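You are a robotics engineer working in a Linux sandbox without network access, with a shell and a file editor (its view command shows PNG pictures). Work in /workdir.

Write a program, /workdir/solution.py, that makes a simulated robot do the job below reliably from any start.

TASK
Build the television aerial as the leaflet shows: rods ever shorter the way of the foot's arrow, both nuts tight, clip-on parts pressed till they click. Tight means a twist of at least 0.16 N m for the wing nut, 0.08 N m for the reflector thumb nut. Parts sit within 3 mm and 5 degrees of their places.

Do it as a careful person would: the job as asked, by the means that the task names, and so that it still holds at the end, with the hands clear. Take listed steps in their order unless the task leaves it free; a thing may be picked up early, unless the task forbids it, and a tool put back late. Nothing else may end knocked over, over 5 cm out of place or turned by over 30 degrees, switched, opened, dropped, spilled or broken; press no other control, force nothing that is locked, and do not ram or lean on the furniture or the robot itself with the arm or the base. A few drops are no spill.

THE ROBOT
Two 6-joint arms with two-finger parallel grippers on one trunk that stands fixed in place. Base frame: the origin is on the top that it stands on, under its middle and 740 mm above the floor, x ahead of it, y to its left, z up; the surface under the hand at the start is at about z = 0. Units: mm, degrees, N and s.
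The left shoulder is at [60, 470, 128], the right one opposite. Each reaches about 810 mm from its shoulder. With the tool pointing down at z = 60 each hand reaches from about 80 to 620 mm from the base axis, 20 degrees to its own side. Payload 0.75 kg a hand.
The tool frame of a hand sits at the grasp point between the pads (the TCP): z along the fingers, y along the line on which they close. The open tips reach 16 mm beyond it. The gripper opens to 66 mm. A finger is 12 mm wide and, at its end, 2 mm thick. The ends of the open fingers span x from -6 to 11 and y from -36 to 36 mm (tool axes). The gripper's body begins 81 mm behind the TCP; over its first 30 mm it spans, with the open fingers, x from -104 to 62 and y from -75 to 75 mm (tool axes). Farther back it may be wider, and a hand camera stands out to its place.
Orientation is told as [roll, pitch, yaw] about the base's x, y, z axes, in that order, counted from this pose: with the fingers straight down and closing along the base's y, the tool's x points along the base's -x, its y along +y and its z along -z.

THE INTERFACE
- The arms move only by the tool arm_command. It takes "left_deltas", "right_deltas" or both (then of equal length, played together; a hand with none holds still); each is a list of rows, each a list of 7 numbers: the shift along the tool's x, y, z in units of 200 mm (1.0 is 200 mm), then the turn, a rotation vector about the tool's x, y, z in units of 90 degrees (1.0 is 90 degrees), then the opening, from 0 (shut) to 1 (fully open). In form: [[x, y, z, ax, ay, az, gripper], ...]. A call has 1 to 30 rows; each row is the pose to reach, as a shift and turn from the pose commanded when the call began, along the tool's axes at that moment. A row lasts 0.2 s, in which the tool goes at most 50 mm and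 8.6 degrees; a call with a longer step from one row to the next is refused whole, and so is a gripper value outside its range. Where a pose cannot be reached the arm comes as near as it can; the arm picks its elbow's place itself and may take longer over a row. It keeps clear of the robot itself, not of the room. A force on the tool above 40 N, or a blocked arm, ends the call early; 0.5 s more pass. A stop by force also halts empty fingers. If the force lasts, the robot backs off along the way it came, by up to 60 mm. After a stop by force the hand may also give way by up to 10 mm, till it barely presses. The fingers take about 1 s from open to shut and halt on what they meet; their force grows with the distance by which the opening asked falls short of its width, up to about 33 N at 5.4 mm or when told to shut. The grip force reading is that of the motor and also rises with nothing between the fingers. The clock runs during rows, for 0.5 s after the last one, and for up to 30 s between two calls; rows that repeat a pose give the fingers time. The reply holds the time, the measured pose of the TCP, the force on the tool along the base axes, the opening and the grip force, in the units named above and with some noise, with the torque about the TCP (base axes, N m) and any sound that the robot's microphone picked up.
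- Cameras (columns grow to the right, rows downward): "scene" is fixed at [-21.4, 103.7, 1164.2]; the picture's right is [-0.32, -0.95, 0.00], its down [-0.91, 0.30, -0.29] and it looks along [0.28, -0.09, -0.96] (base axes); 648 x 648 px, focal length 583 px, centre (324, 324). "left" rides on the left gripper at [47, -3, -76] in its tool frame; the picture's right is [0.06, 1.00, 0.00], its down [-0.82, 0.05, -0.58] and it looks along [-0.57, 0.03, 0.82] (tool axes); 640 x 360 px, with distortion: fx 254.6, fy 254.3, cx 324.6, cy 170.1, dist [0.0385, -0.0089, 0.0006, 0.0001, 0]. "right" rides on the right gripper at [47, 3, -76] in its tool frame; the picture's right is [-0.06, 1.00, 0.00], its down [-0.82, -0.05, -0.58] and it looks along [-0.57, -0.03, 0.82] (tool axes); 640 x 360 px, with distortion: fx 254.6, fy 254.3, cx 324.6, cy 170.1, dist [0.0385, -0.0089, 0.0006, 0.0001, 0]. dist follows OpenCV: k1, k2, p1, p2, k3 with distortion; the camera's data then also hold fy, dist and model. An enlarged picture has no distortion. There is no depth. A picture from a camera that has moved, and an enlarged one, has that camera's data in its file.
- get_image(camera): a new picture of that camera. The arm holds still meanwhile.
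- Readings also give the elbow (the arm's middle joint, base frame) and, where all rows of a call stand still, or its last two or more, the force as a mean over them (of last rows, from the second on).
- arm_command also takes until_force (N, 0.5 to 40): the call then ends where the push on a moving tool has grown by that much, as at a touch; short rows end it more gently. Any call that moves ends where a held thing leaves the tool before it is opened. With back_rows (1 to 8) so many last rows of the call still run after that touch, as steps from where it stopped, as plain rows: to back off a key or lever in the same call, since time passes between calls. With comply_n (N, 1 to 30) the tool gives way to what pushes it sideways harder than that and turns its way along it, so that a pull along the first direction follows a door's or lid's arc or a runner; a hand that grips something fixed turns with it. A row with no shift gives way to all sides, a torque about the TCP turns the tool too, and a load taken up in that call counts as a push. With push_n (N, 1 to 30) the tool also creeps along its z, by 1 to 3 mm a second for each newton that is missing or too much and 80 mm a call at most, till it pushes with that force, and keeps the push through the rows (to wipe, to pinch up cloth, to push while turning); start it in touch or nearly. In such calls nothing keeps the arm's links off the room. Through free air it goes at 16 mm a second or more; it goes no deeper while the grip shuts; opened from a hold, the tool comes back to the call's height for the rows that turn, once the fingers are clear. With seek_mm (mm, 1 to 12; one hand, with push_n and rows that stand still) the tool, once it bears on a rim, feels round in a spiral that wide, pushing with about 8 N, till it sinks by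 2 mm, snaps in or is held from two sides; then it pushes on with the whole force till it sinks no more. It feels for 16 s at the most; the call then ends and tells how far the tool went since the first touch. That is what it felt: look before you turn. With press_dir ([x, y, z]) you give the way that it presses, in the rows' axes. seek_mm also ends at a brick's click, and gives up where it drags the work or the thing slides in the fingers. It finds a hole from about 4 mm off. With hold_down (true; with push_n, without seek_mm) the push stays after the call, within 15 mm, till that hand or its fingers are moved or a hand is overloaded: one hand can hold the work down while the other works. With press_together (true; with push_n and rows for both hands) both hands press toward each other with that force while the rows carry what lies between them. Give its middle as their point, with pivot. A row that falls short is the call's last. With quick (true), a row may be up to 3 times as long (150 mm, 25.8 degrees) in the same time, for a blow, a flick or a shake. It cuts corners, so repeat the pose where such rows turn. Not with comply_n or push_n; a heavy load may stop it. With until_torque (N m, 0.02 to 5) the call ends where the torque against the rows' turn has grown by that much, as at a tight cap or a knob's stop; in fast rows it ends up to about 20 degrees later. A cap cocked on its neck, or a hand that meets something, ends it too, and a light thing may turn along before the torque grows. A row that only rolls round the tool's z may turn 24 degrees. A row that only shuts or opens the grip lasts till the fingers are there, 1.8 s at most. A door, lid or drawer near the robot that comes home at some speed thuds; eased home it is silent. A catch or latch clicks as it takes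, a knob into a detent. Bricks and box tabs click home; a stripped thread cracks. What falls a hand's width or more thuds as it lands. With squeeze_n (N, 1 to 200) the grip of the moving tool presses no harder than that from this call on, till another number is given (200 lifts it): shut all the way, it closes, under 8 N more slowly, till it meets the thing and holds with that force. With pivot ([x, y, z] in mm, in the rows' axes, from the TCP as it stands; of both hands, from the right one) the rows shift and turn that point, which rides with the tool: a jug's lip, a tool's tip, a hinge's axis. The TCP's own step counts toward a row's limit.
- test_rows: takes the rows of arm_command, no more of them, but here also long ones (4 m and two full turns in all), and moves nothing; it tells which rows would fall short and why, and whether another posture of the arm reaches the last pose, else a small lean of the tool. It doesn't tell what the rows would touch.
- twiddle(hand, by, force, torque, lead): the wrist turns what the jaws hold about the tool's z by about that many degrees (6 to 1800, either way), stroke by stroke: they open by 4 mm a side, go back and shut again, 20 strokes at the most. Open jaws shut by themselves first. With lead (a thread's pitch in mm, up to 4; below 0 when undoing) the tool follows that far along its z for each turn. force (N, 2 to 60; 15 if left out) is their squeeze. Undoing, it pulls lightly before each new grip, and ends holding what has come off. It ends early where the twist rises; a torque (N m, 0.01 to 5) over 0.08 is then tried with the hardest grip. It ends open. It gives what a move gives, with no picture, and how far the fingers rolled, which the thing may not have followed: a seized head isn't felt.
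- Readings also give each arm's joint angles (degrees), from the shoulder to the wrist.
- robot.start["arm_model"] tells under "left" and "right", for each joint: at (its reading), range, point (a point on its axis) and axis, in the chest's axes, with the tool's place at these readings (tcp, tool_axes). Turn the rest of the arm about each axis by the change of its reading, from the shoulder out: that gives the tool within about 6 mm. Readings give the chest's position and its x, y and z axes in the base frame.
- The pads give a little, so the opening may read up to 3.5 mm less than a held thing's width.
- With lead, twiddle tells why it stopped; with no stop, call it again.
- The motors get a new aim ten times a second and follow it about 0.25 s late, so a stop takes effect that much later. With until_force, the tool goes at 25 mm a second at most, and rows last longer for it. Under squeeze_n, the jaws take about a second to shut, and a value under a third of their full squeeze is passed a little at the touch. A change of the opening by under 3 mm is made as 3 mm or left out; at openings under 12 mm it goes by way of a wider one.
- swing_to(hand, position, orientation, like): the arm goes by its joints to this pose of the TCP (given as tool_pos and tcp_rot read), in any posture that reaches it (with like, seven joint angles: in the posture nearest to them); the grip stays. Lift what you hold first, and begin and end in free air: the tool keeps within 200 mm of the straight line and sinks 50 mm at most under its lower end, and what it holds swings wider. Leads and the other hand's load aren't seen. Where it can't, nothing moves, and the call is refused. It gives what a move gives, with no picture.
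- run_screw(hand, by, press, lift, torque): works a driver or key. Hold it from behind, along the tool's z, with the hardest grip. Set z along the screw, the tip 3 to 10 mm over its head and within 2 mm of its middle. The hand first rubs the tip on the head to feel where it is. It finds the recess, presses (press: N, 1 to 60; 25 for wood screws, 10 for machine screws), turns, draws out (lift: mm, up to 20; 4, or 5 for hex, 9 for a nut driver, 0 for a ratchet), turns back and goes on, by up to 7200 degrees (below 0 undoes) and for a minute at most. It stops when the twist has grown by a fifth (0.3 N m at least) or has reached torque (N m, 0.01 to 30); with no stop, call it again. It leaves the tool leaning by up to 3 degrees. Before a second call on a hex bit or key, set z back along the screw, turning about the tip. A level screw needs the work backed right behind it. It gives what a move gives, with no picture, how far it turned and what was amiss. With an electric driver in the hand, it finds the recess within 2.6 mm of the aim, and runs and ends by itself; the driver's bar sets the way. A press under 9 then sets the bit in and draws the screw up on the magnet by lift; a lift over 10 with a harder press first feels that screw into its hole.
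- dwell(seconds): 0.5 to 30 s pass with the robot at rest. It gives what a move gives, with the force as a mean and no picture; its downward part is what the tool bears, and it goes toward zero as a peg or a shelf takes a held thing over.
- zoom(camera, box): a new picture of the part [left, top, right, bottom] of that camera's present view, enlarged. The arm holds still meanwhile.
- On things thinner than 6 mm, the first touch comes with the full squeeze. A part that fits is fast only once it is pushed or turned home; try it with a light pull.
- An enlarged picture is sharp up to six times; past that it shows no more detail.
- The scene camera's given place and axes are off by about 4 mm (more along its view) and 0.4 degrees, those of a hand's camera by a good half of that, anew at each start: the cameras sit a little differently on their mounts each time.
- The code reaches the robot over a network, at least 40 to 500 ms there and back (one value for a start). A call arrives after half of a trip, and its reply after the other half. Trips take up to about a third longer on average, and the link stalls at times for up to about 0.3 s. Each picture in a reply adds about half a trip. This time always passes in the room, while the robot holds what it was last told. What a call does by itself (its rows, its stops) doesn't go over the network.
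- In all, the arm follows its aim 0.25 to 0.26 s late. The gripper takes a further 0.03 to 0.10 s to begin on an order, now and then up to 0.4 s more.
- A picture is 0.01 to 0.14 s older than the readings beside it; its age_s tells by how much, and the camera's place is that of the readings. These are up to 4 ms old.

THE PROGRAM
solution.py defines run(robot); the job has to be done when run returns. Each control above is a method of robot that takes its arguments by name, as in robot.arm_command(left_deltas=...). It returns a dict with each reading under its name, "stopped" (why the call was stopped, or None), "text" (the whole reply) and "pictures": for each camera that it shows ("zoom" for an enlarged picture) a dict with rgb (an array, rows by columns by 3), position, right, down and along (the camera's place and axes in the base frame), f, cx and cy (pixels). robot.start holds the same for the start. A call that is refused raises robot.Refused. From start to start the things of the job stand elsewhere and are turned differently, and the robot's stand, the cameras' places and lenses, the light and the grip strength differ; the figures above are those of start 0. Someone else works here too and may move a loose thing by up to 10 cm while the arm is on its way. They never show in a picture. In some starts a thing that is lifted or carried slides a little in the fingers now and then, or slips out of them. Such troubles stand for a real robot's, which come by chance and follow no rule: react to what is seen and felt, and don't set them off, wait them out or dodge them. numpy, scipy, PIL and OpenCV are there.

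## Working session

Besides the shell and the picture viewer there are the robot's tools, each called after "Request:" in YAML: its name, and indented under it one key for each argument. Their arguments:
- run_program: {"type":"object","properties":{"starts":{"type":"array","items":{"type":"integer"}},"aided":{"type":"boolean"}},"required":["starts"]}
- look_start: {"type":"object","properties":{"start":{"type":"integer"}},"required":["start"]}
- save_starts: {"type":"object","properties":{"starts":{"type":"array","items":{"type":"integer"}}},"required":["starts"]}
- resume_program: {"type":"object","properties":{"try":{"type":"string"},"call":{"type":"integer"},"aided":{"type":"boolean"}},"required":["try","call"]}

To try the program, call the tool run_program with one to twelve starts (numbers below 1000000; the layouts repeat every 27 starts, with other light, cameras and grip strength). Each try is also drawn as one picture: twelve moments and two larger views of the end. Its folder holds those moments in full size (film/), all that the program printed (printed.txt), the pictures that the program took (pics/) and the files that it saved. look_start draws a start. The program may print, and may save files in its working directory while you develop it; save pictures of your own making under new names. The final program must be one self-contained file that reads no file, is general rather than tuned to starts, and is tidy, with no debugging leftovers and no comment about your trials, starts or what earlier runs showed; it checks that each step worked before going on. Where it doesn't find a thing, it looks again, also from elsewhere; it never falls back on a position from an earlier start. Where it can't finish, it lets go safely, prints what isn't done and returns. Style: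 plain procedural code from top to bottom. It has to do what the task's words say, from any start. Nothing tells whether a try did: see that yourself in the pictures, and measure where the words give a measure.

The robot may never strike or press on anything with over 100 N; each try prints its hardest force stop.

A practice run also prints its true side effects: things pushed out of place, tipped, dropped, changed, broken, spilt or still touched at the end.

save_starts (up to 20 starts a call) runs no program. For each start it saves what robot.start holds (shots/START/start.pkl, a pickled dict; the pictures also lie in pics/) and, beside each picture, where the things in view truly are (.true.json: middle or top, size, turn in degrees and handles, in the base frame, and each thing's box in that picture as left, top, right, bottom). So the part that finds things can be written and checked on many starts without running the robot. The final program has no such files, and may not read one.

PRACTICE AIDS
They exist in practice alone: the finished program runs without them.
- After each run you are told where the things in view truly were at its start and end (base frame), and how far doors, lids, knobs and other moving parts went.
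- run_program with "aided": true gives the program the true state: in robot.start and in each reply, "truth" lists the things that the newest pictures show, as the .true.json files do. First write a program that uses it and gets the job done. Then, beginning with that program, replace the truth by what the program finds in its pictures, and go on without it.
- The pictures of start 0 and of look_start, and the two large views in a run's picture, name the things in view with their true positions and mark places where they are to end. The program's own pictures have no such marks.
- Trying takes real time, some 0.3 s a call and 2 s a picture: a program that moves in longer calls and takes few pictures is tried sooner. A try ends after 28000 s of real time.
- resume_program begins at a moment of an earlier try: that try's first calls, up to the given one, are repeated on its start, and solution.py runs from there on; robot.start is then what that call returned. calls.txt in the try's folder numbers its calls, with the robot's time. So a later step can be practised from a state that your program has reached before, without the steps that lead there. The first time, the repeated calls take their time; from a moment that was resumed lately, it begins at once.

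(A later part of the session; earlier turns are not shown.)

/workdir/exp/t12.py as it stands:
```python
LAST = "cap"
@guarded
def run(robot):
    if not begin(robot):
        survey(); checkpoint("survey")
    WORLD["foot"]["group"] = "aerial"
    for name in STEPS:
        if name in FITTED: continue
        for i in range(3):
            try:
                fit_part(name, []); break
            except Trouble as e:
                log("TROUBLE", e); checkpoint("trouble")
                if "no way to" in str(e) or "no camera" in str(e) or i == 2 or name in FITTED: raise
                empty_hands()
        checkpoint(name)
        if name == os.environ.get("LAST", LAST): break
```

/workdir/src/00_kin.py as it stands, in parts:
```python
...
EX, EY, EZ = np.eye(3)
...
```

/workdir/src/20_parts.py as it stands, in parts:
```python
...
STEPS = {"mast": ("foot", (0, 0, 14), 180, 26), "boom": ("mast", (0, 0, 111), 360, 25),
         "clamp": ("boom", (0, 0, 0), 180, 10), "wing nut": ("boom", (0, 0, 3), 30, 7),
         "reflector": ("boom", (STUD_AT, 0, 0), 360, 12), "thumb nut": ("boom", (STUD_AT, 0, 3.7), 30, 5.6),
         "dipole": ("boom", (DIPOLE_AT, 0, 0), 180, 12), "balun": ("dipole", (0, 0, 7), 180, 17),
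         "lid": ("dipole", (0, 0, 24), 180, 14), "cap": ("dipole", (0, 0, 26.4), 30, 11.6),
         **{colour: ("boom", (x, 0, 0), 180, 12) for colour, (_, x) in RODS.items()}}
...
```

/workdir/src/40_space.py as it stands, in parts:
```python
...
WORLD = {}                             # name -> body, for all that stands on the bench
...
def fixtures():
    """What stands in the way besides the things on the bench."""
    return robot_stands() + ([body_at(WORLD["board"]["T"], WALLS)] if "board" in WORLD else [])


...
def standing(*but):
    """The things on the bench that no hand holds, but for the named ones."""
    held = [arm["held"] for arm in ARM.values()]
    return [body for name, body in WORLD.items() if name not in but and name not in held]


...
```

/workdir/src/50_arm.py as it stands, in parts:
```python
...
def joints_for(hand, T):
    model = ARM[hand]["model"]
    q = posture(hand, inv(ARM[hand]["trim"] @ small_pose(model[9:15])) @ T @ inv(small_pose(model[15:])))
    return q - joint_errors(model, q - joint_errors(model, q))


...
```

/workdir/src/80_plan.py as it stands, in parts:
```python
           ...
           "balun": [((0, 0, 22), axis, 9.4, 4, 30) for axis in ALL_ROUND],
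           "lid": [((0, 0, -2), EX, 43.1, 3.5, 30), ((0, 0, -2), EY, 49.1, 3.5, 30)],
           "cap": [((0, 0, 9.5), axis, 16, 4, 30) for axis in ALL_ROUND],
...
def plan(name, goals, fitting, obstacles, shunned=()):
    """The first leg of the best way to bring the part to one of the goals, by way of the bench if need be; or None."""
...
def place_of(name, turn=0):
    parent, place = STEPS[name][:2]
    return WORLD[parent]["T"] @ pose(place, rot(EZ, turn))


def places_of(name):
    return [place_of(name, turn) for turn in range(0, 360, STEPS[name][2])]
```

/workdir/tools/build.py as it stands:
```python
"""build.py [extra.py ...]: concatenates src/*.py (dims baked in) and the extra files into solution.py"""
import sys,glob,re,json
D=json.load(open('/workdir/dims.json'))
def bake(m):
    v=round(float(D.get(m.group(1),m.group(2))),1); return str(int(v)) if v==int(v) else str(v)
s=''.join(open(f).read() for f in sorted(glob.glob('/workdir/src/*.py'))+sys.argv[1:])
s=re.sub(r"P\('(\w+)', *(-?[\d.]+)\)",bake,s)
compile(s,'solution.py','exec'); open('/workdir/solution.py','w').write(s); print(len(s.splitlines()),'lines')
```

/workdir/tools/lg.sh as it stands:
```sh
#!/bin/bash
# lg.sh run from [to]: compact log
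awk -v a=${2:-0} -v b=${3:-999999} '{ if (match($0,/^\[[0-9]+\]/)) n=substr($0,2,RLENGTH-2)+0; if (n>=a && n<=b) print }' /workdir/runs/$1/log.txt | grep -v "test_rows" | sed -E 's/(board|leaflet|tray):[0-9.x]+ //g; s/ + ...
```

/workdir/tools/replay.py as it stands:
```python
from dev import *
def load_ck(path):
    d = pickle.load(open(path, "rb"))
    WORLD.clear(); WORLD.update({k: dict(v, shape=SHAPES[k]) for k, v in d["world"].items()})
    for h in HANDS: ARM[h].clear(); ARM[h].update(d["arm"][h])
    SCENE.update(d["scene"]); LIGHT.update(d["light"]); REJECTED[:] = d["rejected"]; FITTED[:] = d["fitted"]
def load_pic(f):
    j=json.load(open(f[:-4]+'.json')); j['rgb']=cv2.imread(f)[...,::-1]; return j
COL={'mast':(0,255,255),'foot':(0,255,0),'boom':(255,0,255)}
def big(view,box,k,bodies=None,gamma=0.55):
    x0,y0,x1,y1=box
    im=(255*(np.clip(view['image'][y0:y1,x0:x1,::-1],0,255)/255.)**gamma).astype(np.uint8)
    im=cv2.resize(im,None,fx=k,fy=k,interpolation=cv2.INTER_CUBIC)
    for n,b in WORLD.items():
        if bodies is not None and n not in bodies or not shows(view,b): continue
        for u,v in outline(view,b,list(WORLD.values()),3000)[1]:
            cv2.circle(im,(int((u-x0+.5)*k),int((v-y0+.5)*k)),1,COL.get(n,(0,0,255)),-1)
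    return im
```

```bash
cd /workdir && export OMP_NUM_THREADS=1 && python - <<'E'
import sys; sys.path.insert(0,'tools'); from ed import *
sub('src/80_plan.py','''"lid": [((0, 0, -2), EX, 43.1, 3.5, 30), ((0, 0, -2), EY, 49.1, 3.5, 30)],''','''"lid": [((0, 0, -1), EX, 43.1, 3, 30), ((0, 0, -1), EY, 49.1, 3, 30)],''')
E
cat > /tmp/d1.py <<'E'
import sys; sys.path.insert(0,'/workdir/tools')
from replay import *
import dev
load_ck('/workdir/runs/032_start1/ck_end.pkl')
dev.guard_allows=lambda *a: True
for name in list(STEPS)[6:10]:
    obs=standing(name)+fixtures(); leg=plan(name,places_of(name),True,obs)
    if leg is None: print(name,'NONE')
    else:
        h=leg['hold']; T0=WORLD[name]['T']@h['T']; T1=leg['to']@leg['stands']['T']; tl=lambda T:np.degrees(np.arccos(-T[2,2]))
        print(name,h['hand'],leg['legs'],h['width'],round(tl(T0)),round(tl(T1)),leg['room'],leg['room there'],joints_for(h['hand'],T1).round())
    WORLD[name]['T']=place_of(name)
E
python /tmp/d1.py;  python tools/build.py exp/harness.py exp/common.py exp/t13.py
```

```text
dipole left 1 38 0 0 6 6 [  48.   17.   81.   -3.   82. -131.]
balun left 1 9.4 10 10 6 6 [ 42.  15.  82.   7.  81. 102.]
lid left 1 49.1 10 10 6 6 [ 43.  11.  88.   5.  74. 132.]
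cap left 1 16 2 0 6 6 [47. 17. 76. -2. 86. 47.]
2387 lines
```

Request:
resume_program:
  try: "032_start1"
  call: 829

```text
start 1: the program ran to its end; ended at 1578 s after 147 calls; force stops 0; side effects: none; picture: runs/033_start1/film.png
truly, at the start (base frame, mm): aerial boom middle [205.0, 20.0, 20.0], turned -90.0 degrees; boom clamp middle [113.0, -293.0, 6.0], turned -138.0 degrees; reflector grid middle [388.0, 418.0, 58.0], turned -86.0 degrees; balun board middle [400.0, 285.0, 24.0], turned -90.0 degrees; aerial mast middle [168.0, 307.0, 18.0], turned 142.0 degrees; wing nut middle [213.0, -397.0, 15.0], turned 169.0 degrees; red aerial rod middle [385.0, -330.0, 21.0], turned -90.0 degrees; orange aerial rod middle [385.0, -225.0, 21.0], turned -90.0 degrees; yellow aerial rod middle [385.0, -400.0, 21.0], turned -90.0 degrees; green aerial rod middle [385.0, -295.0, 21.0], turned -90.0 degrees; blue aerial rod middle [385.0, -365.0, 21.0], turned -90.0 degrees; white aerial rod middle [385.0, -260.0, 21.0], turned -90.0 degrees; reflector thumb nut middle [273.0, -269.0, 15.0], turned 37.0 degrees; dipole loop middle [360.0, 350.0, 26.0], turned -90.0 degrees; grey dipole lid middle [315.0, 285.0, 13.0], turned -90.0 degrees; aerial foot middle [365.0, 30.0, 28.0], turned -90.0 degrees
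truly, at the end (base frame, mm): aerial boom middle [365.0, 31.0, 130.0], turned -91.0 degrees; boom clamp middle [365.0, 31.0, 131.0], turned 90.0 degrees; reflector grid middle [369.0, 215.0, 171.0], turned -91.0 degrees; balun board middle [400.0, 285.0, 24.0], turned -90.0 degrees; aerial mast middle [365.0, 30.0, 83.0], turned 89.0 degrees; wing nut middle [365.0, 30.0, 145.0], turned 81.0 degrees; red aerial rod middle [385.0, -330.0, 21.0], turned -90.0 degrees; orange aerial rod middle [385.0, -225.0, 21.0], turned -90.0 degrees; yellow aerial rod middle [385.0, -400.0, 21.0], turned -90.0 degrees; green aerial rod middle [385.0, -295.0, 21.0], turned -90.0 degrees; blue aerial rod middle [385.0, -365.0, 21.0], turned -90.0 degrees; white aerial rod middle [385.0, -260.0, 21.0], turned -90.0 degrees; reflector thumb nut middle [368.0, 201.0, 143.0], turned 39.0 degrees; dipole loop middle [367.0, 151.0, 139.0], turned 89.0 degrees; grey dipole lid middle [315.0, 285.0, 13.0], turned -90.0 degrees; red dust cap middle [508.0, 296.0, 17.0], turned -93.0 degrees
Traceback (most recent call last):
  File "solution.py", line 2265, in g
    try: r = f(*a, **k)
             ~^^^^^^^^^
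  File "solution.py", line 1856, in inspect
    raise Trouble(f"no camera gets a look at the {name}")
<run_path>.Trouble: no camera gets a look at the balun
calls 976 cpu 13
```

```bash
cd /workdir; W=170 tools/lg.sh 033_start1 0 | grep -E "SEAT|TROUBLE|press|twist|heard|Error|offset" | head -150
```

```text
[833] SEAT thumb nut [-0.68 -0.15 -0.17] [ -0.36 0.53 -33.87] 0.90
[855] twist 12 0.08/0.1 0.09/0.7 0.10/0.5 0.07/0.6 0.06/0.5 0.05/0.3 0.03/0.2 0.01/0.3 then -0.03 w 14.8 [ 1.9 -1.8 6.3]
[868] twist 20 0.08/0.5 0.13/1.0 0.11/0.8 0.09/0.7 0.12/0.7 0.09/0.4 0.09/0.6 0.09/0.4 then 0.06 w 14.8 [ 1.1 -1.4 5.9]
[881] twist 200 0.05/0.2 0.16/1.2 0.20/1.2 0.20/1.0 0.26/1.7 0.29/1.7 0.25/1.6 0.29/1.8 then 0.20 w 14.6 [ 0.2 -0.8 5.7]
[894] twist 200 0.12/0.4 -0.00/0.3 -0.02/-0.4 0.01/0.0 0.16/1.0 0.24/1.6 0.30/1.8 0.31/1.6 then 0.22 w 14.6 [-1.2 0.3 5.6]
[907] twist 200 0.12/0.6 0.05/0.3 0.01/0.2 -0.02/-0.4 -0.02/0.1 0.20/0.8 0.25/1.2 0.28/1.7 then 0.17 w 14.0 [-0.8 0.3 5.8]
[920] twist 200 0.22/1.4 0.17/0.8 0.12/0.6 0.09/0.5 0.01/-0.2 -0.04/-0.4 0.08/0.3 0.25/1.2 then 0.12 w 14.0 [-0.3 -0.4 5.9]
[963] offset dipole [-2.19 -0.51 4.02] [-0.02 0.09 0.16]
[964] offset dipole [-0.1 -0.33 1.37] [ 0.41 -0.59 -0.01]
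[964] > press left 34
[965] press F [ 2.7 -1.7 11.6] z [373.7 156.1 142.9] w 37.0
[966] press F [ 5.7 -5.9 17.5] z [373.8 156.2 142.8] w 37.0
[967] press F [ 4.4 -3.8 22.3] z [373.8 156.2 142.6] w 37.0
[968] ! arm_command {'heard': 'snap'}
[968] press F [ 7.4 -6.5 24.6] z [374. 155.8 141.6] w 37.0
[969] press F [ 1.8 -2.3 -0.5] z [374. 155.7 141.7] w 37.0
[975] SEAT dipole [ 0.14 -0.12 -0.25] [ 0.22 -0.87 0.17] 0.83
[976] < inspect TROUBLE no camera gets a look at the balun
[976] < fit_part TROUBLE no camera gets a look at the balun
[976] TROUBLE no camera gets a look at the balun
```

```bash
cd /workdir && cat src/70_find.py
```

```text
# ---------------------------------------------------------------- finding things whose place is not known
# A colour is a range of log(red / green), log(blue / green) and log brightness, in the light that makes the mat MAT.

MAT = np.array([-0.33, -0.14, 0.0], np.float32)
COLOURS = {"metal": ((-0.15, 0.05), (-0.12, 0.05), (-0.25, 2)), "grey": ((-0.08, 0.02), (-0.04, 0.04), (-0.15, 0.9)),
           "white": ((-0.08, 0.05), (-0.1, 0.03), (0.2, 2)), "black": ((-0.12, 0.05), (-0.06, 0.06), (-3, -0.35)),
           "dark": ((-0.1, 0.05), (-0.05, 0.08), (-3, -0.1)), "red": ((0.6, 2), (-0.25, 0.05), (-0.8, 0.4)),
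           "orange": ((0.35, 0.8), (-1.1, -0.45), (-0.5, 0.5)), "yellow": ((0, 0.2), (-2, -0.8), (-0.35, 0.7)),
           "green": ((-1.1, -0.5), (-0.8, -0.35), (-0.7, 0.3)), "blue": ((-0.7, -0.25), (0.38, 0.9), (-0.7, 0.3)),
           "brass": ((-0.05, 0.3), (-1.1, -0.58), (-0.8, 0.3)), "board": ((-0.5, -0.3), (-0.55, -0.32), (-0.8, -0.2)),
           "mat": ((-0.4, -0.26), (-0.18, -0.1), (-0.35, 0.3)), "wood": ((0.05, 0.25), (-0.42, -0.22), (-0.5, 0.4)),
           "mixed": ((-0.5, 0.7), (-1, 0.1), (-2, 0.3))}
LABELS = {colour: i + 1 for i, colour in enumerate(COLOURS)}
LIGHT = {}   # camera -> how it shows the mat

UPRIGHT, UPTURNED, ON_SIDE, ON_END = np.eye(3), rot(EX, 180), rot(EX, 90), rot(EY, 90)
# For each part, in the order of the search: the colour and the point to look for, and the ways in which it may lie,
# each with the turn about the vertical after which it looks the same again.
LOOKS = {"foot": ("black", (0, 0, 30), [(rot(EZ, yaw), 90) for yaw in (0, 90, 180, 270)]),
         "dipole": ("black", (0, 0, 12), [(UPRIGHT, 180), (UPTURNED, 180)]),
         "reflector": ("black", (-15, 0, 0), [(UPRIGHT, 360), (ON_END.T, 360), (rot(EY, 115), 360)]),
         "lid": ("grey", (0, 0, 0), [(UPRIGHT, 180), (UPTURNED, 180)]),
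         "boom": ("metal", (0, 0, -7.5), [(UPRIGHT, 180)]),
         "mast": ("metal", (0, 0, 50), [(ON_SIDE, 360), (UPRIGHT, 180)]),
         **{colour: (colour, (0, 0, 2), [(UPRIGHT, 180), (ON_END, 360), (rot(EY, 120), 360), (UPTURNED, 180)]) for colour in RODS},
         "balun": ("board", (0, 0, 2), [(UPRIGHT, 180), (rot(EX, 120), 360), (rot(EY, 116), 360)]),
         "clamp": ("metal", (0, 0, 0), [(UPRIGHT, 180), (UPTURNED, 180), (ON_SIDE, 360), (ON_END, 360)]),
         "wing nut": ("metal", (0, 0, 7), [(ON_SIDE, 360), (UPRIGHT, 180), (UPTURNED, 180)]),
         "thumb nut": ("brass", (0, 0, 8), [(UPRIGHT, 1), (UPTURNED, 1), (ON_SIDE, 360)]),
         "cap": ("red", (0, 0, 8), [(UPRIGHT, 1), (UPTURNED, 1), (ON_SIDE, 360)])}
PLATES = ("mat", "dark", "wood")   # colours of faces on which things may lie


def tints(image):
    red, green, blue = np.moveaxis(np.log(image + 12), -1, 0)
    return np.stack([red - green, blue - green, np.log(image.mean(-1) + 12)], -1)


def likeness(tint, colour):
    low, high = np.array(COLOURS[colour], np.float32).T
    beyond = np.maximum(np.maximum(low - tint, tint - high), 0) / np.array([0.07, 0.07, 0.18], np.float32)
    return 1 / (1 + np.sum(beyond * beyond, -1)) ** 1.5


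def paint(view, bodies, skip=()):
    """A picture of the bodies in which each pixel holds the label of its colour."""
    canvas, back = np.zeros(view["size"][::-1], np.uint8), inv(view["camera"]["T"])
    for body in bodies:
        for solid in sorted(body["shape"]["solids"], key=lambda s: -s["size"]):
            corners = apply(back @ body["T"], solid["corners"])
            if corners[:, 2].max() > 20 and solid["colour"] not in skip:
                corners[:, 2] = np.maximum(corners[:, 2], 5)
                hull = cv2.convexHull(np.int32(16 * np.clip(project(view, corners), -2e4, 2e4)))
                cv2.fillConvexPoly(canvas, hull, LABELS[solid["colour"]], shift=4)
    return canvas


def light_of(view):
    """How the view shows the mat; where too little of it is in sight, as that camera last did."""
    name, tint = view["camera"].get("hand", "scene"), tints(view["image"][::5, ::5])
    if "board" in WORLD:
        mat = paint(view, [*WORLD.values(), *blind(view)])[::5, ::5] == LABELS["mat"]
        if mat.sum() > 400:
            LIGHT[name] = np.median(tint[mat], 0)
    green = tint[..., 0] + tint[..., 1]
    return LIGHT.get(name, np.median(tint[green <= np.percentile(green, 20)], 0))


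def free_pixels(level, known):
    return level["clear"] & (cv2.dilate(paint(level, known, PLATES), np.ones((3, 3))) == 0)


def level_view(view, low, high, scale, known=()):
    """The view as from the same eye looking straight down, of the bench from low to high at scale pixels a mm."""
    eye, down = view["camera"]["T"][:3, 3], UPTURNED
    out = {"camera": {"T": pose(eye, down)}, "f": scale * (eye[2] - 12), "faint": view["faint"], "scale": scale,
           "centre": scale * np.array([eye[0] - low[0], high[1] - eye[1]]),
           "size": np.int32(scale * np.subtract(high, low)[:2])}
    lenses = [np.array([[v["f"], 0, v["centre"][0]], [0, v["f"], v["centre"][1]], [0, 0, 1]]) for v in (view, out)]
    warp, size = lenses[1] @ down.T @ view["camera"]["T"][:3, :3] @ np.linalg.inv(lenses[0]), out["size"].tolist()
    if "light" not in view:
        view["light"] = light_of(view)
        view["clear"] = cv2.erode(np.uint8((paint(view, blind(view)) == 0) & view["image"].any(2)), np.ones((9, 9)))
    out["image"] = cv2.warpPerspective(view["image"], warp, size, borderMode=cv2.BORDER_REPLICATE)
    out["clear"] = cv2.warpPerspective(view["clear"], warp, size) > 0
    out["free"] = free_pixels(out, known)
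    out["tint"] = tints(out["image"]) - view["light"] + MAT
    coarse = cv2.resize(np.uint8(np.clip(128 + 80 * out["tint"], 0, 255)), None, fx=0.33 / scale, fy=0.33 / scale)
    ground = (np.float32(cv2.resize(cv2.medianBlur(coarse, 27), size)) - 128) / 80
    out["odd"] = np.minimum(np.linalg.norm((out["tint"] - ground) * np.float32([5, 5, 3]), axis=2), 1)
    return out


def support_height(points):
    """The height of the bench, a board or the foot's plate under each of the points."""
    height = np.zeros(len(points))
    for name in ("board", "tray", "foot"):
        if name in WORLD:
            plate = WORLD[name]["shape"]["solids"][0]["corners"].max(0)
            inside = np.all(np.abs(apply(inv(WORLD[name]["T"]), points)[:, :2]) < plate[:2], 1)
            height[inside] = WORLD[name]["T"][2, 3] + plate[2]
    return height


def laid_down(T, shape, eye):
    """The pose moved along the line of sight till the shape rests on what is under it."""
    points = apply(T, shape["probes"])
    ray = eye - apply(T, shape["centre"])
    ground = support_height(points)
    rise = np.max(ground - points[:, 2]) if np.mean(ground > ground.min()) > 0.25 else ground.min() - points[:, 2].min()
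    return shifted(T, ray / ray[2] * rise)


def slide(level, shape, T, reach, near=None):
    """Slides the shape over the level view by up to reach mm; gives the best score and pose.

    With near (a pixel), only what lies round that counts."""
    body, reach = body_at(T, shape), int(reach * level["scale"])
    if ("maps", id(shape)) not in level:
        wanted = {solid["colour"] for solid in shape["solids"]}
        colours = [np.where(level["free"], likeness(level["tint"], c), np.float32(0.25)) if c in wanted else None for c in COLOURS]
        level["maps", id(shape)] = np.where(level["free"], edge_maps(level, 1), np.float32(0.25)), colours
    edges, colours = level["maps", id(shape)]
    _, pixels, normals, _ = outline(level, body, most=150 if near is None else 500, border=-reach)
    labels = paint(dict(level, f=level["f"] / 2, centre=level["centre"] / 2, size=level["size"] // 2), [body])
    inside = cv2.findNonZero(labels)
    inside = np.zeros((0, 2), int) if inside is None else inside.reshape(-1, 2)
    if near is not None:
        keep = np.flatnonzero(np.linalg.norm(pixels - near, axis=1) < 36 * level["scale"])
        pixels, normals = pixels[keep[::1 + len(keep) // 70]], normals[keep[::1 + len(keep) // 70]]
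        inside = inside[np.linalg.norm(2 * inside - near, axis=1) < 36 * level["scale"]]
    if len(pixels) < 8 or not len(inside):
        return 0, T
    found = labels[inside[:, 1], inside[:, 0]]
    groups = [inside[found == label] for label in np.unique(found)]
    inside = np.vstack([g[np.linspace(0, len(g) - 1, 6 + 30 * len(g) // len(inside)).astype(int)] for g in groups])
    scores = (0.6 * slide_scores(edges, directions(normals), pixels, reach, level["size"])
              + 0.4 * slide_scores(colours, labels[inside[:, 1], inside[:, 0]] - 1, 2 * inside, reach, level["size"]))
    v, u = np.unravel_index(np.argmax(scores), scores.shape)
    mm = (level["camera"]["T"][2, 3] - middle(body)[2]) / level["f"]
    return scores[v, u], shifted(T, mm * np.array([u - reach, reach - v, 0]))


def best_slide(level, shape, poses, reach, near=None):
    return max((slide(level, shape, T, reach, near) for T in poses), key=lambda result: result[0])


def turns_about(T, point, angles):
    return [pose(point, rot(EZ, angle)) @ pose(-point) @ T for angle in angles]


def whole_boom(level, T):
    """From a pose that lies somewhere along the boom, the one that has both ends right."""
    for _ in range(2):
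        T = best_slide(level, SHAPES["boom"], [T @ pose(EX * x) for x in range(-200, 201, 20)], 11)[1]
        score, T = best_slide(level, SHAPES["boom"], turns_about(T, T[:3, 3], np.arange(-3, 4) * 0.4), 4)
    return score, T


def guesses(view, name, spot, known, reach=10):
    """The likeliest poses, with scores, of the part whose marked point shows near this spot of the bench."""
    _, anchor, rests = LOOKS[name]
    shape, eye = SHAPES[name], view["camera"]["T"][:3, 3]
    large, half = shape["radius"] > 40, (2 if name == "boom" else 1.2) * shape["radius"] + reach + 35
    level = level_view(view, spot - half, spot + half, 1.0 if large else 1.5, known)
    near, found = project(level, apply(inv(level["camera"]["T"]), spot)) if large else None, []
    for rest, period in rests:
        starts = turns_about(pose(spot - rest @ anchor, rest), spot, range(0, period, 15))
        tries = [slide(level, shape, laid_down(T, shape, eye), reach, near) for T in starts]
        scores = np.array([score for score, _ in tries])
        peaks = np.flatnonzero((scores >= np.roll(scores, 1)) & (scores >= np.roll(scores, -1)) & (scores > 0.36))
        for score, T in (tries[i] for i in peaks[np.argsort(-scores[peaks])][:2]):
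            for step in (4, 1.3) if large else (5,):
                score, T = best_slide(level, shape, turns_about(T, apply(T, anchor), np.arange(-2, 3) * step), 5)
            found.append((score, T))
    if name == "boom" and found:
        return [whole_boom(level, max(found, key=lambda f: f[0])[1])]
    if name == "mast":
        found = [best_slide(level, shape, [T @ pose(EZ * z) for z in (-30, -15, 0, 15, 30)], 8) if T[2, 2] < 0.5 else (score, T)
                 for score, T in found + [(0, T @ pose(EZ * 100, UPTURNED)) for _, T in found]]
    return found


def seeds(level, name, count):
    """The spots of the bench that stand out most in the colour and size of the part, and by how much."""
    colour, scale = LOOKS[name][0], level["scale"]
    size = np.linalg.norm(np.ptp(np.vstack([s["corners"] for s in SHAPES[name]["solids"] if s["colour"] == colour]), axis=0))
    like = cv2.GaussianBlur(likeness(level["tint"], colour) * level["odd"] * level["free"], (0, 0), 2 * scale)
    _, patches, boxes, centres = cv2.connectedComponentsWithStats(np.uint8(like > 0.25))
    fitting = np.exp(-0.4 * np.abs(np.log(np.hypot(boxes[:, 2], boxes[:, 3]) / (scale * size)))) * (np.arange(len(boxes)) > 0)
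    strength = cv2.GaussianBlur(like, (0, 0), 4.5 * scale) * np.float32(fitting)[patches]
    rows, columns = np.nonzero(patches)
    strength[rows, columns] *= 1 - 0.3 * np.tanh(np.hypot(*((columns, rows) - centres[patches[rows, columns]].T)) / (scale * size))
    strength[paint(level, [WORLD[n] for n in ("tray", "foot") if n in WORLD and n != name]) > 0] *= 0.4
    out = []
    while len(out) < count and strength.max() > 0.05:
        v, u = np.unravel_index(np.argmax(strength), strength.shape)
        out.append((strength[v, u], level["camera"]["T"][:3, 3] * [1, 1, 0] + [*((u, v) - level["centre"]) * [1, -1] / scale, 12]))
        strength[patches == patches[v, u]] *= 0.6
        cv2.circle(strength, (int(u), int(v)), int(22 * scale), 0, -1)
    return out


def rest_tie(body):
    """A loose part lies on what is under it, about as flat as it does now; at a board's edge that is less sure."""
    up, points = np.abs(body["T"][2, :3]), apply(body["T"], body["shape"]["probes"])
    edge = np.ptp(support_height(points + 4 * np.sign(points - middle(body)))) > 1
    return tie(None, body, 6 - (2 if edge else 5) * up ** 8, 12 if edge else 4 + 6 * up)


def best_views(views, body, known):
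    """The views, one a camera and three at most, that show the body best."""
    if len(views) == 1:
        return views
    worth, chosen = [], {}
    for view in views:
        local = apply(inv(view["camera"]["T"]), middle(body))
        off = np.abs(project(view, local) - view["size"] / 2) - view["size"] / 2
        near = local[2] > 20 and off.max() * local[2] < body["shape"]["radius"] * view["f"]
        points = apply(body["T"], body["shape"]["probes"][::1 + len(body["shape"]["probes"]) // 40])
        pixels = project(view, apply(inv(view["camera"]["T"]), points))
        inside = points[np.all((pixels > 0) & (pixels < view["size"]), 1) & near]
        shown = in_sight(view["camera"]["T"][:3, 3], inside, [*known, *blind(view)]).sum() if len(inside) else 0
        worth.append(shown / len(points) * min(view["f"] / np.linalg.norm(local), 3))
    for i in np.argsort(worth)[::-1]:
        if worth[i] > 0.5 * max(worth):
            chosen.setdefault(id(views[i]["camera"]), views[i])
    return list(chosen.values())[:3]


def best_twin(views, body, known):
    """The boom either way round, on any face and slid along itself: the pose whose ends, pegs and stud the views bear out."""
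    shape, slides, options = body["shape"], np.arange(-30, 30.1, 0.5), []
    for yaw, roll in itertools.product((0, 180), (0, 90, 180, 270)):
        T, evidence = body["T"] @ pose(-7.5 * EZ, rot(EZ, yaw) @ rot(EX, roll)) @ pose(7.5 * EZ), np.zeros(len(slides))
        for view in views:
            index, _, normals, _ = outline(view, body_at(T, shape), known, 4000, border=-40)
            across = np.abs(shape["along"][index, 0]) < 0.7
            pixels = project(view, apply(inv(view["camera"]["T"]) @ T, shape["points"][index[across]] + slides[:, None, None] * EX))
            sides = [np.clip(np.round(pixels + s * normals[across]), 0, view["size"] - 1).astype(int) for s in (-1.5, 1.5)]
            a, b = (view["image"][side[..., 1], side[..., 0]] for side in sides)
            contrast = np.linalg.norm(a - b, axis=2) / (1.5 * (a + b).mean(2) + 90)
            strength = contrast ** 2 / (contrast ** 2 + (2 * view["faint"]) ** 2)
            evidence += (strength * np.all((pixels > 2) & (pixels < view["size"] - 3), 2)).sum(1)
        options.append((evidence.max() - np.median(evidence), T @ pose(slides[np.argmax(evidence)] * EX)))
    return max(options, key=lambda option: option[0])[1]


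def colour_score(view, name, body, known):
    """How well the colours in and round the body's outline agree with it, and which share of it is in sight."""
    low = middle(body) - 1.3 * body["shape"]["radius"] - 35
    level = level_view(view, low, 2 * middle(body) - low, 1.0 if body["shape"]["radius"] > 40 else 1.5, known)
    labels, own = paint(level, [body]), LOOKS[name][0]
    likes = {colour: likeness(level["tint"][where], colour) for colour, label in LABELS.items()
             if (where := (labels == label) & level["free"]).any()}
    if own not in likes:
        return 0.0, 0.0
    ring = (cv2.dilate(labels, np.ones((11, 11))) > 0) & (cv2.dilate(labels, np.ones((5, 5))) == 0) & level["free"]
    spill = np.sum(likeness(level["tint"][ring], own) * level["odd"][ring]) / (1 + ring.sum())
    return (likes[own].mean() + np.concatenate([*likes.values()]).mean()) / 2 - spill, level["free"][labels > 0].mean()


def judge(views, name, T, known):
    """The part fitted to the views from this pose on, with how well its edges and colours agree with them."""
    body, eye = body_at(T, SHAPES[name], edges=0.0, colour=0.0, shown=0.0, seen=0), views[0]["camera"]["T"][:3, 3]
    body["T"] = laid_down(T, body["shape"], eye)
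    views = best_views(views, body, known)
    if not views:
        return body
    fit(views, [body], [body], [rest_tie(body)], known, search=5 * (len(views) > 1), rounds=(9, 6))
    if name == "boom":
        body["T"] = best_twin(views, body, known)
    _, matches = fit(views, [body], [body], [rest_tie(body)], known, rounds=(4, 3), most=1500)
    if len(views) == 1:
        body["T"] = laid_down(body["T"], body["shape"], eye)
    if body["seen"] > 25:
        colours, shares = np.array([colour_score(view, name, body, known) for view in views]).T
        body.update(edges=np.concatenate([m["weight"] for m in matches]).mean(), shown=shares.max(),
                    colour=np.average(colours, weights=shares + 1e-6))
    return body


def recognise(views, name, spots, known, reach=10, also=()):
    """The best fit of the part near any of the spots, each of which goes with a view; or None."""
    found = sorted((g for view, spot in spots for g in guesses(view, name, spot, known, reach)), key=lambda g: -g[0])
    poses = [*also] + [T for score, T in found[:6] if score > max(0.4, found[0][0] - 0.15)]
    bodies = [judge(views, name, T, known) for T in poses]
    for body in bodies:
        rivals = max(b["seen"] for b in bodies if np.linalg.norm(middle(b) - middle(body)) < 20 + 0.5 * b["shape"]["radius"])
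        body["score"] = body["edges"] + 0.5 * body["colour"]
        body["rank"] = body["score"] + 0.2 * body["shown"] - 0.6 * (body["edges"] - 0.3) * (1 - body["seen"] / max(rivals, 1))
    return max(bodies, key=lambda body: body["rank"], default=None)


def find_fixtures(view):
    """Finds the kit's board, the tray of leads and the leaflet, and corrects the fixed camera's pose by the board."""
    level = level_view(view, (-150, -1150), (850, 900), 0.4)
    score, T = best_slide(level, SHAPES["board"], [pose((340, 0, 0), rot(EZ, yaw)) for yaw in range(-100, -79, 2)], 330)
    board = WORLD["board"] = body_at(T, SHAPES["board"])
    fit([view], [board], [board, SCENE], [tie(None, SCENE, 5, 0.5), tie(None, board, (9, 9, 0.01), (0.01, 0.01, 2))],
        rounds=(14, 8, 4), most=600)
    if board["matched"] < 0.4:
        raise Trouble("the kit's board is not in sight")
    del view["light"]
    whole = dict(make_view(SCENE["picture"], SCENE), blind=RIG["arms at start"])
    level = level_view(whole, (-150, -1150), (1250, 900), 0.4)
    for name, places in (("tray", [(580, 0, 0)]), ("leaflet", [(x, 185, 0) for x in range(-160, 161, 40)])):
        T = best_slide(level, SHAPES[name], [board["T"] @ pose(place) for place in places], 30)[1]
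        body = WORLD[name] = body_at(T, SHAPES[name])
        fit([view, whole], [body], [body], [tie(None, body, (20, 20, 0.01), (0.01, 0.01, 3))], search=15)
```

```bash
cd /workdir && ls && wc -l src/*.py exp/harness.py exp/common.py exp/t12.py && cat resume.txt; ls runs | tail -20
```

```text
cal005.pkl
dims.json
exp
pics
resume.txt
runs
shots
solution.py
src
start0
tools
   125 src/00_kin.py
    98 src/10_solids.py
   158 src/20_parts.py
   223 src/30_vision.py
    93 src/40_space.py
   298 src/50_arm.py
   105 src/60_look.py
   312 src/70_find.py
   149 src/75_survey.py
   184 src/80_plan.py
   165 src/85_measure.py
   174 src/88_handle.py
   136 src/89_fasten.py
   110 exp/harness.py
    28 exp/common.py
    17 exp/t12.py
  2375 total
/workdir/runs/032_start1/ck_end.pkl
019_start1
020_start0
021_start0
021_start1
022_start0
022_start1
022_start4
023_start0
023_start1
023_start5
024_start1
025_start1
026_start1
027_start1
028_start1
029_start1
030_start1
031_start1
032_start1
033_start1
```

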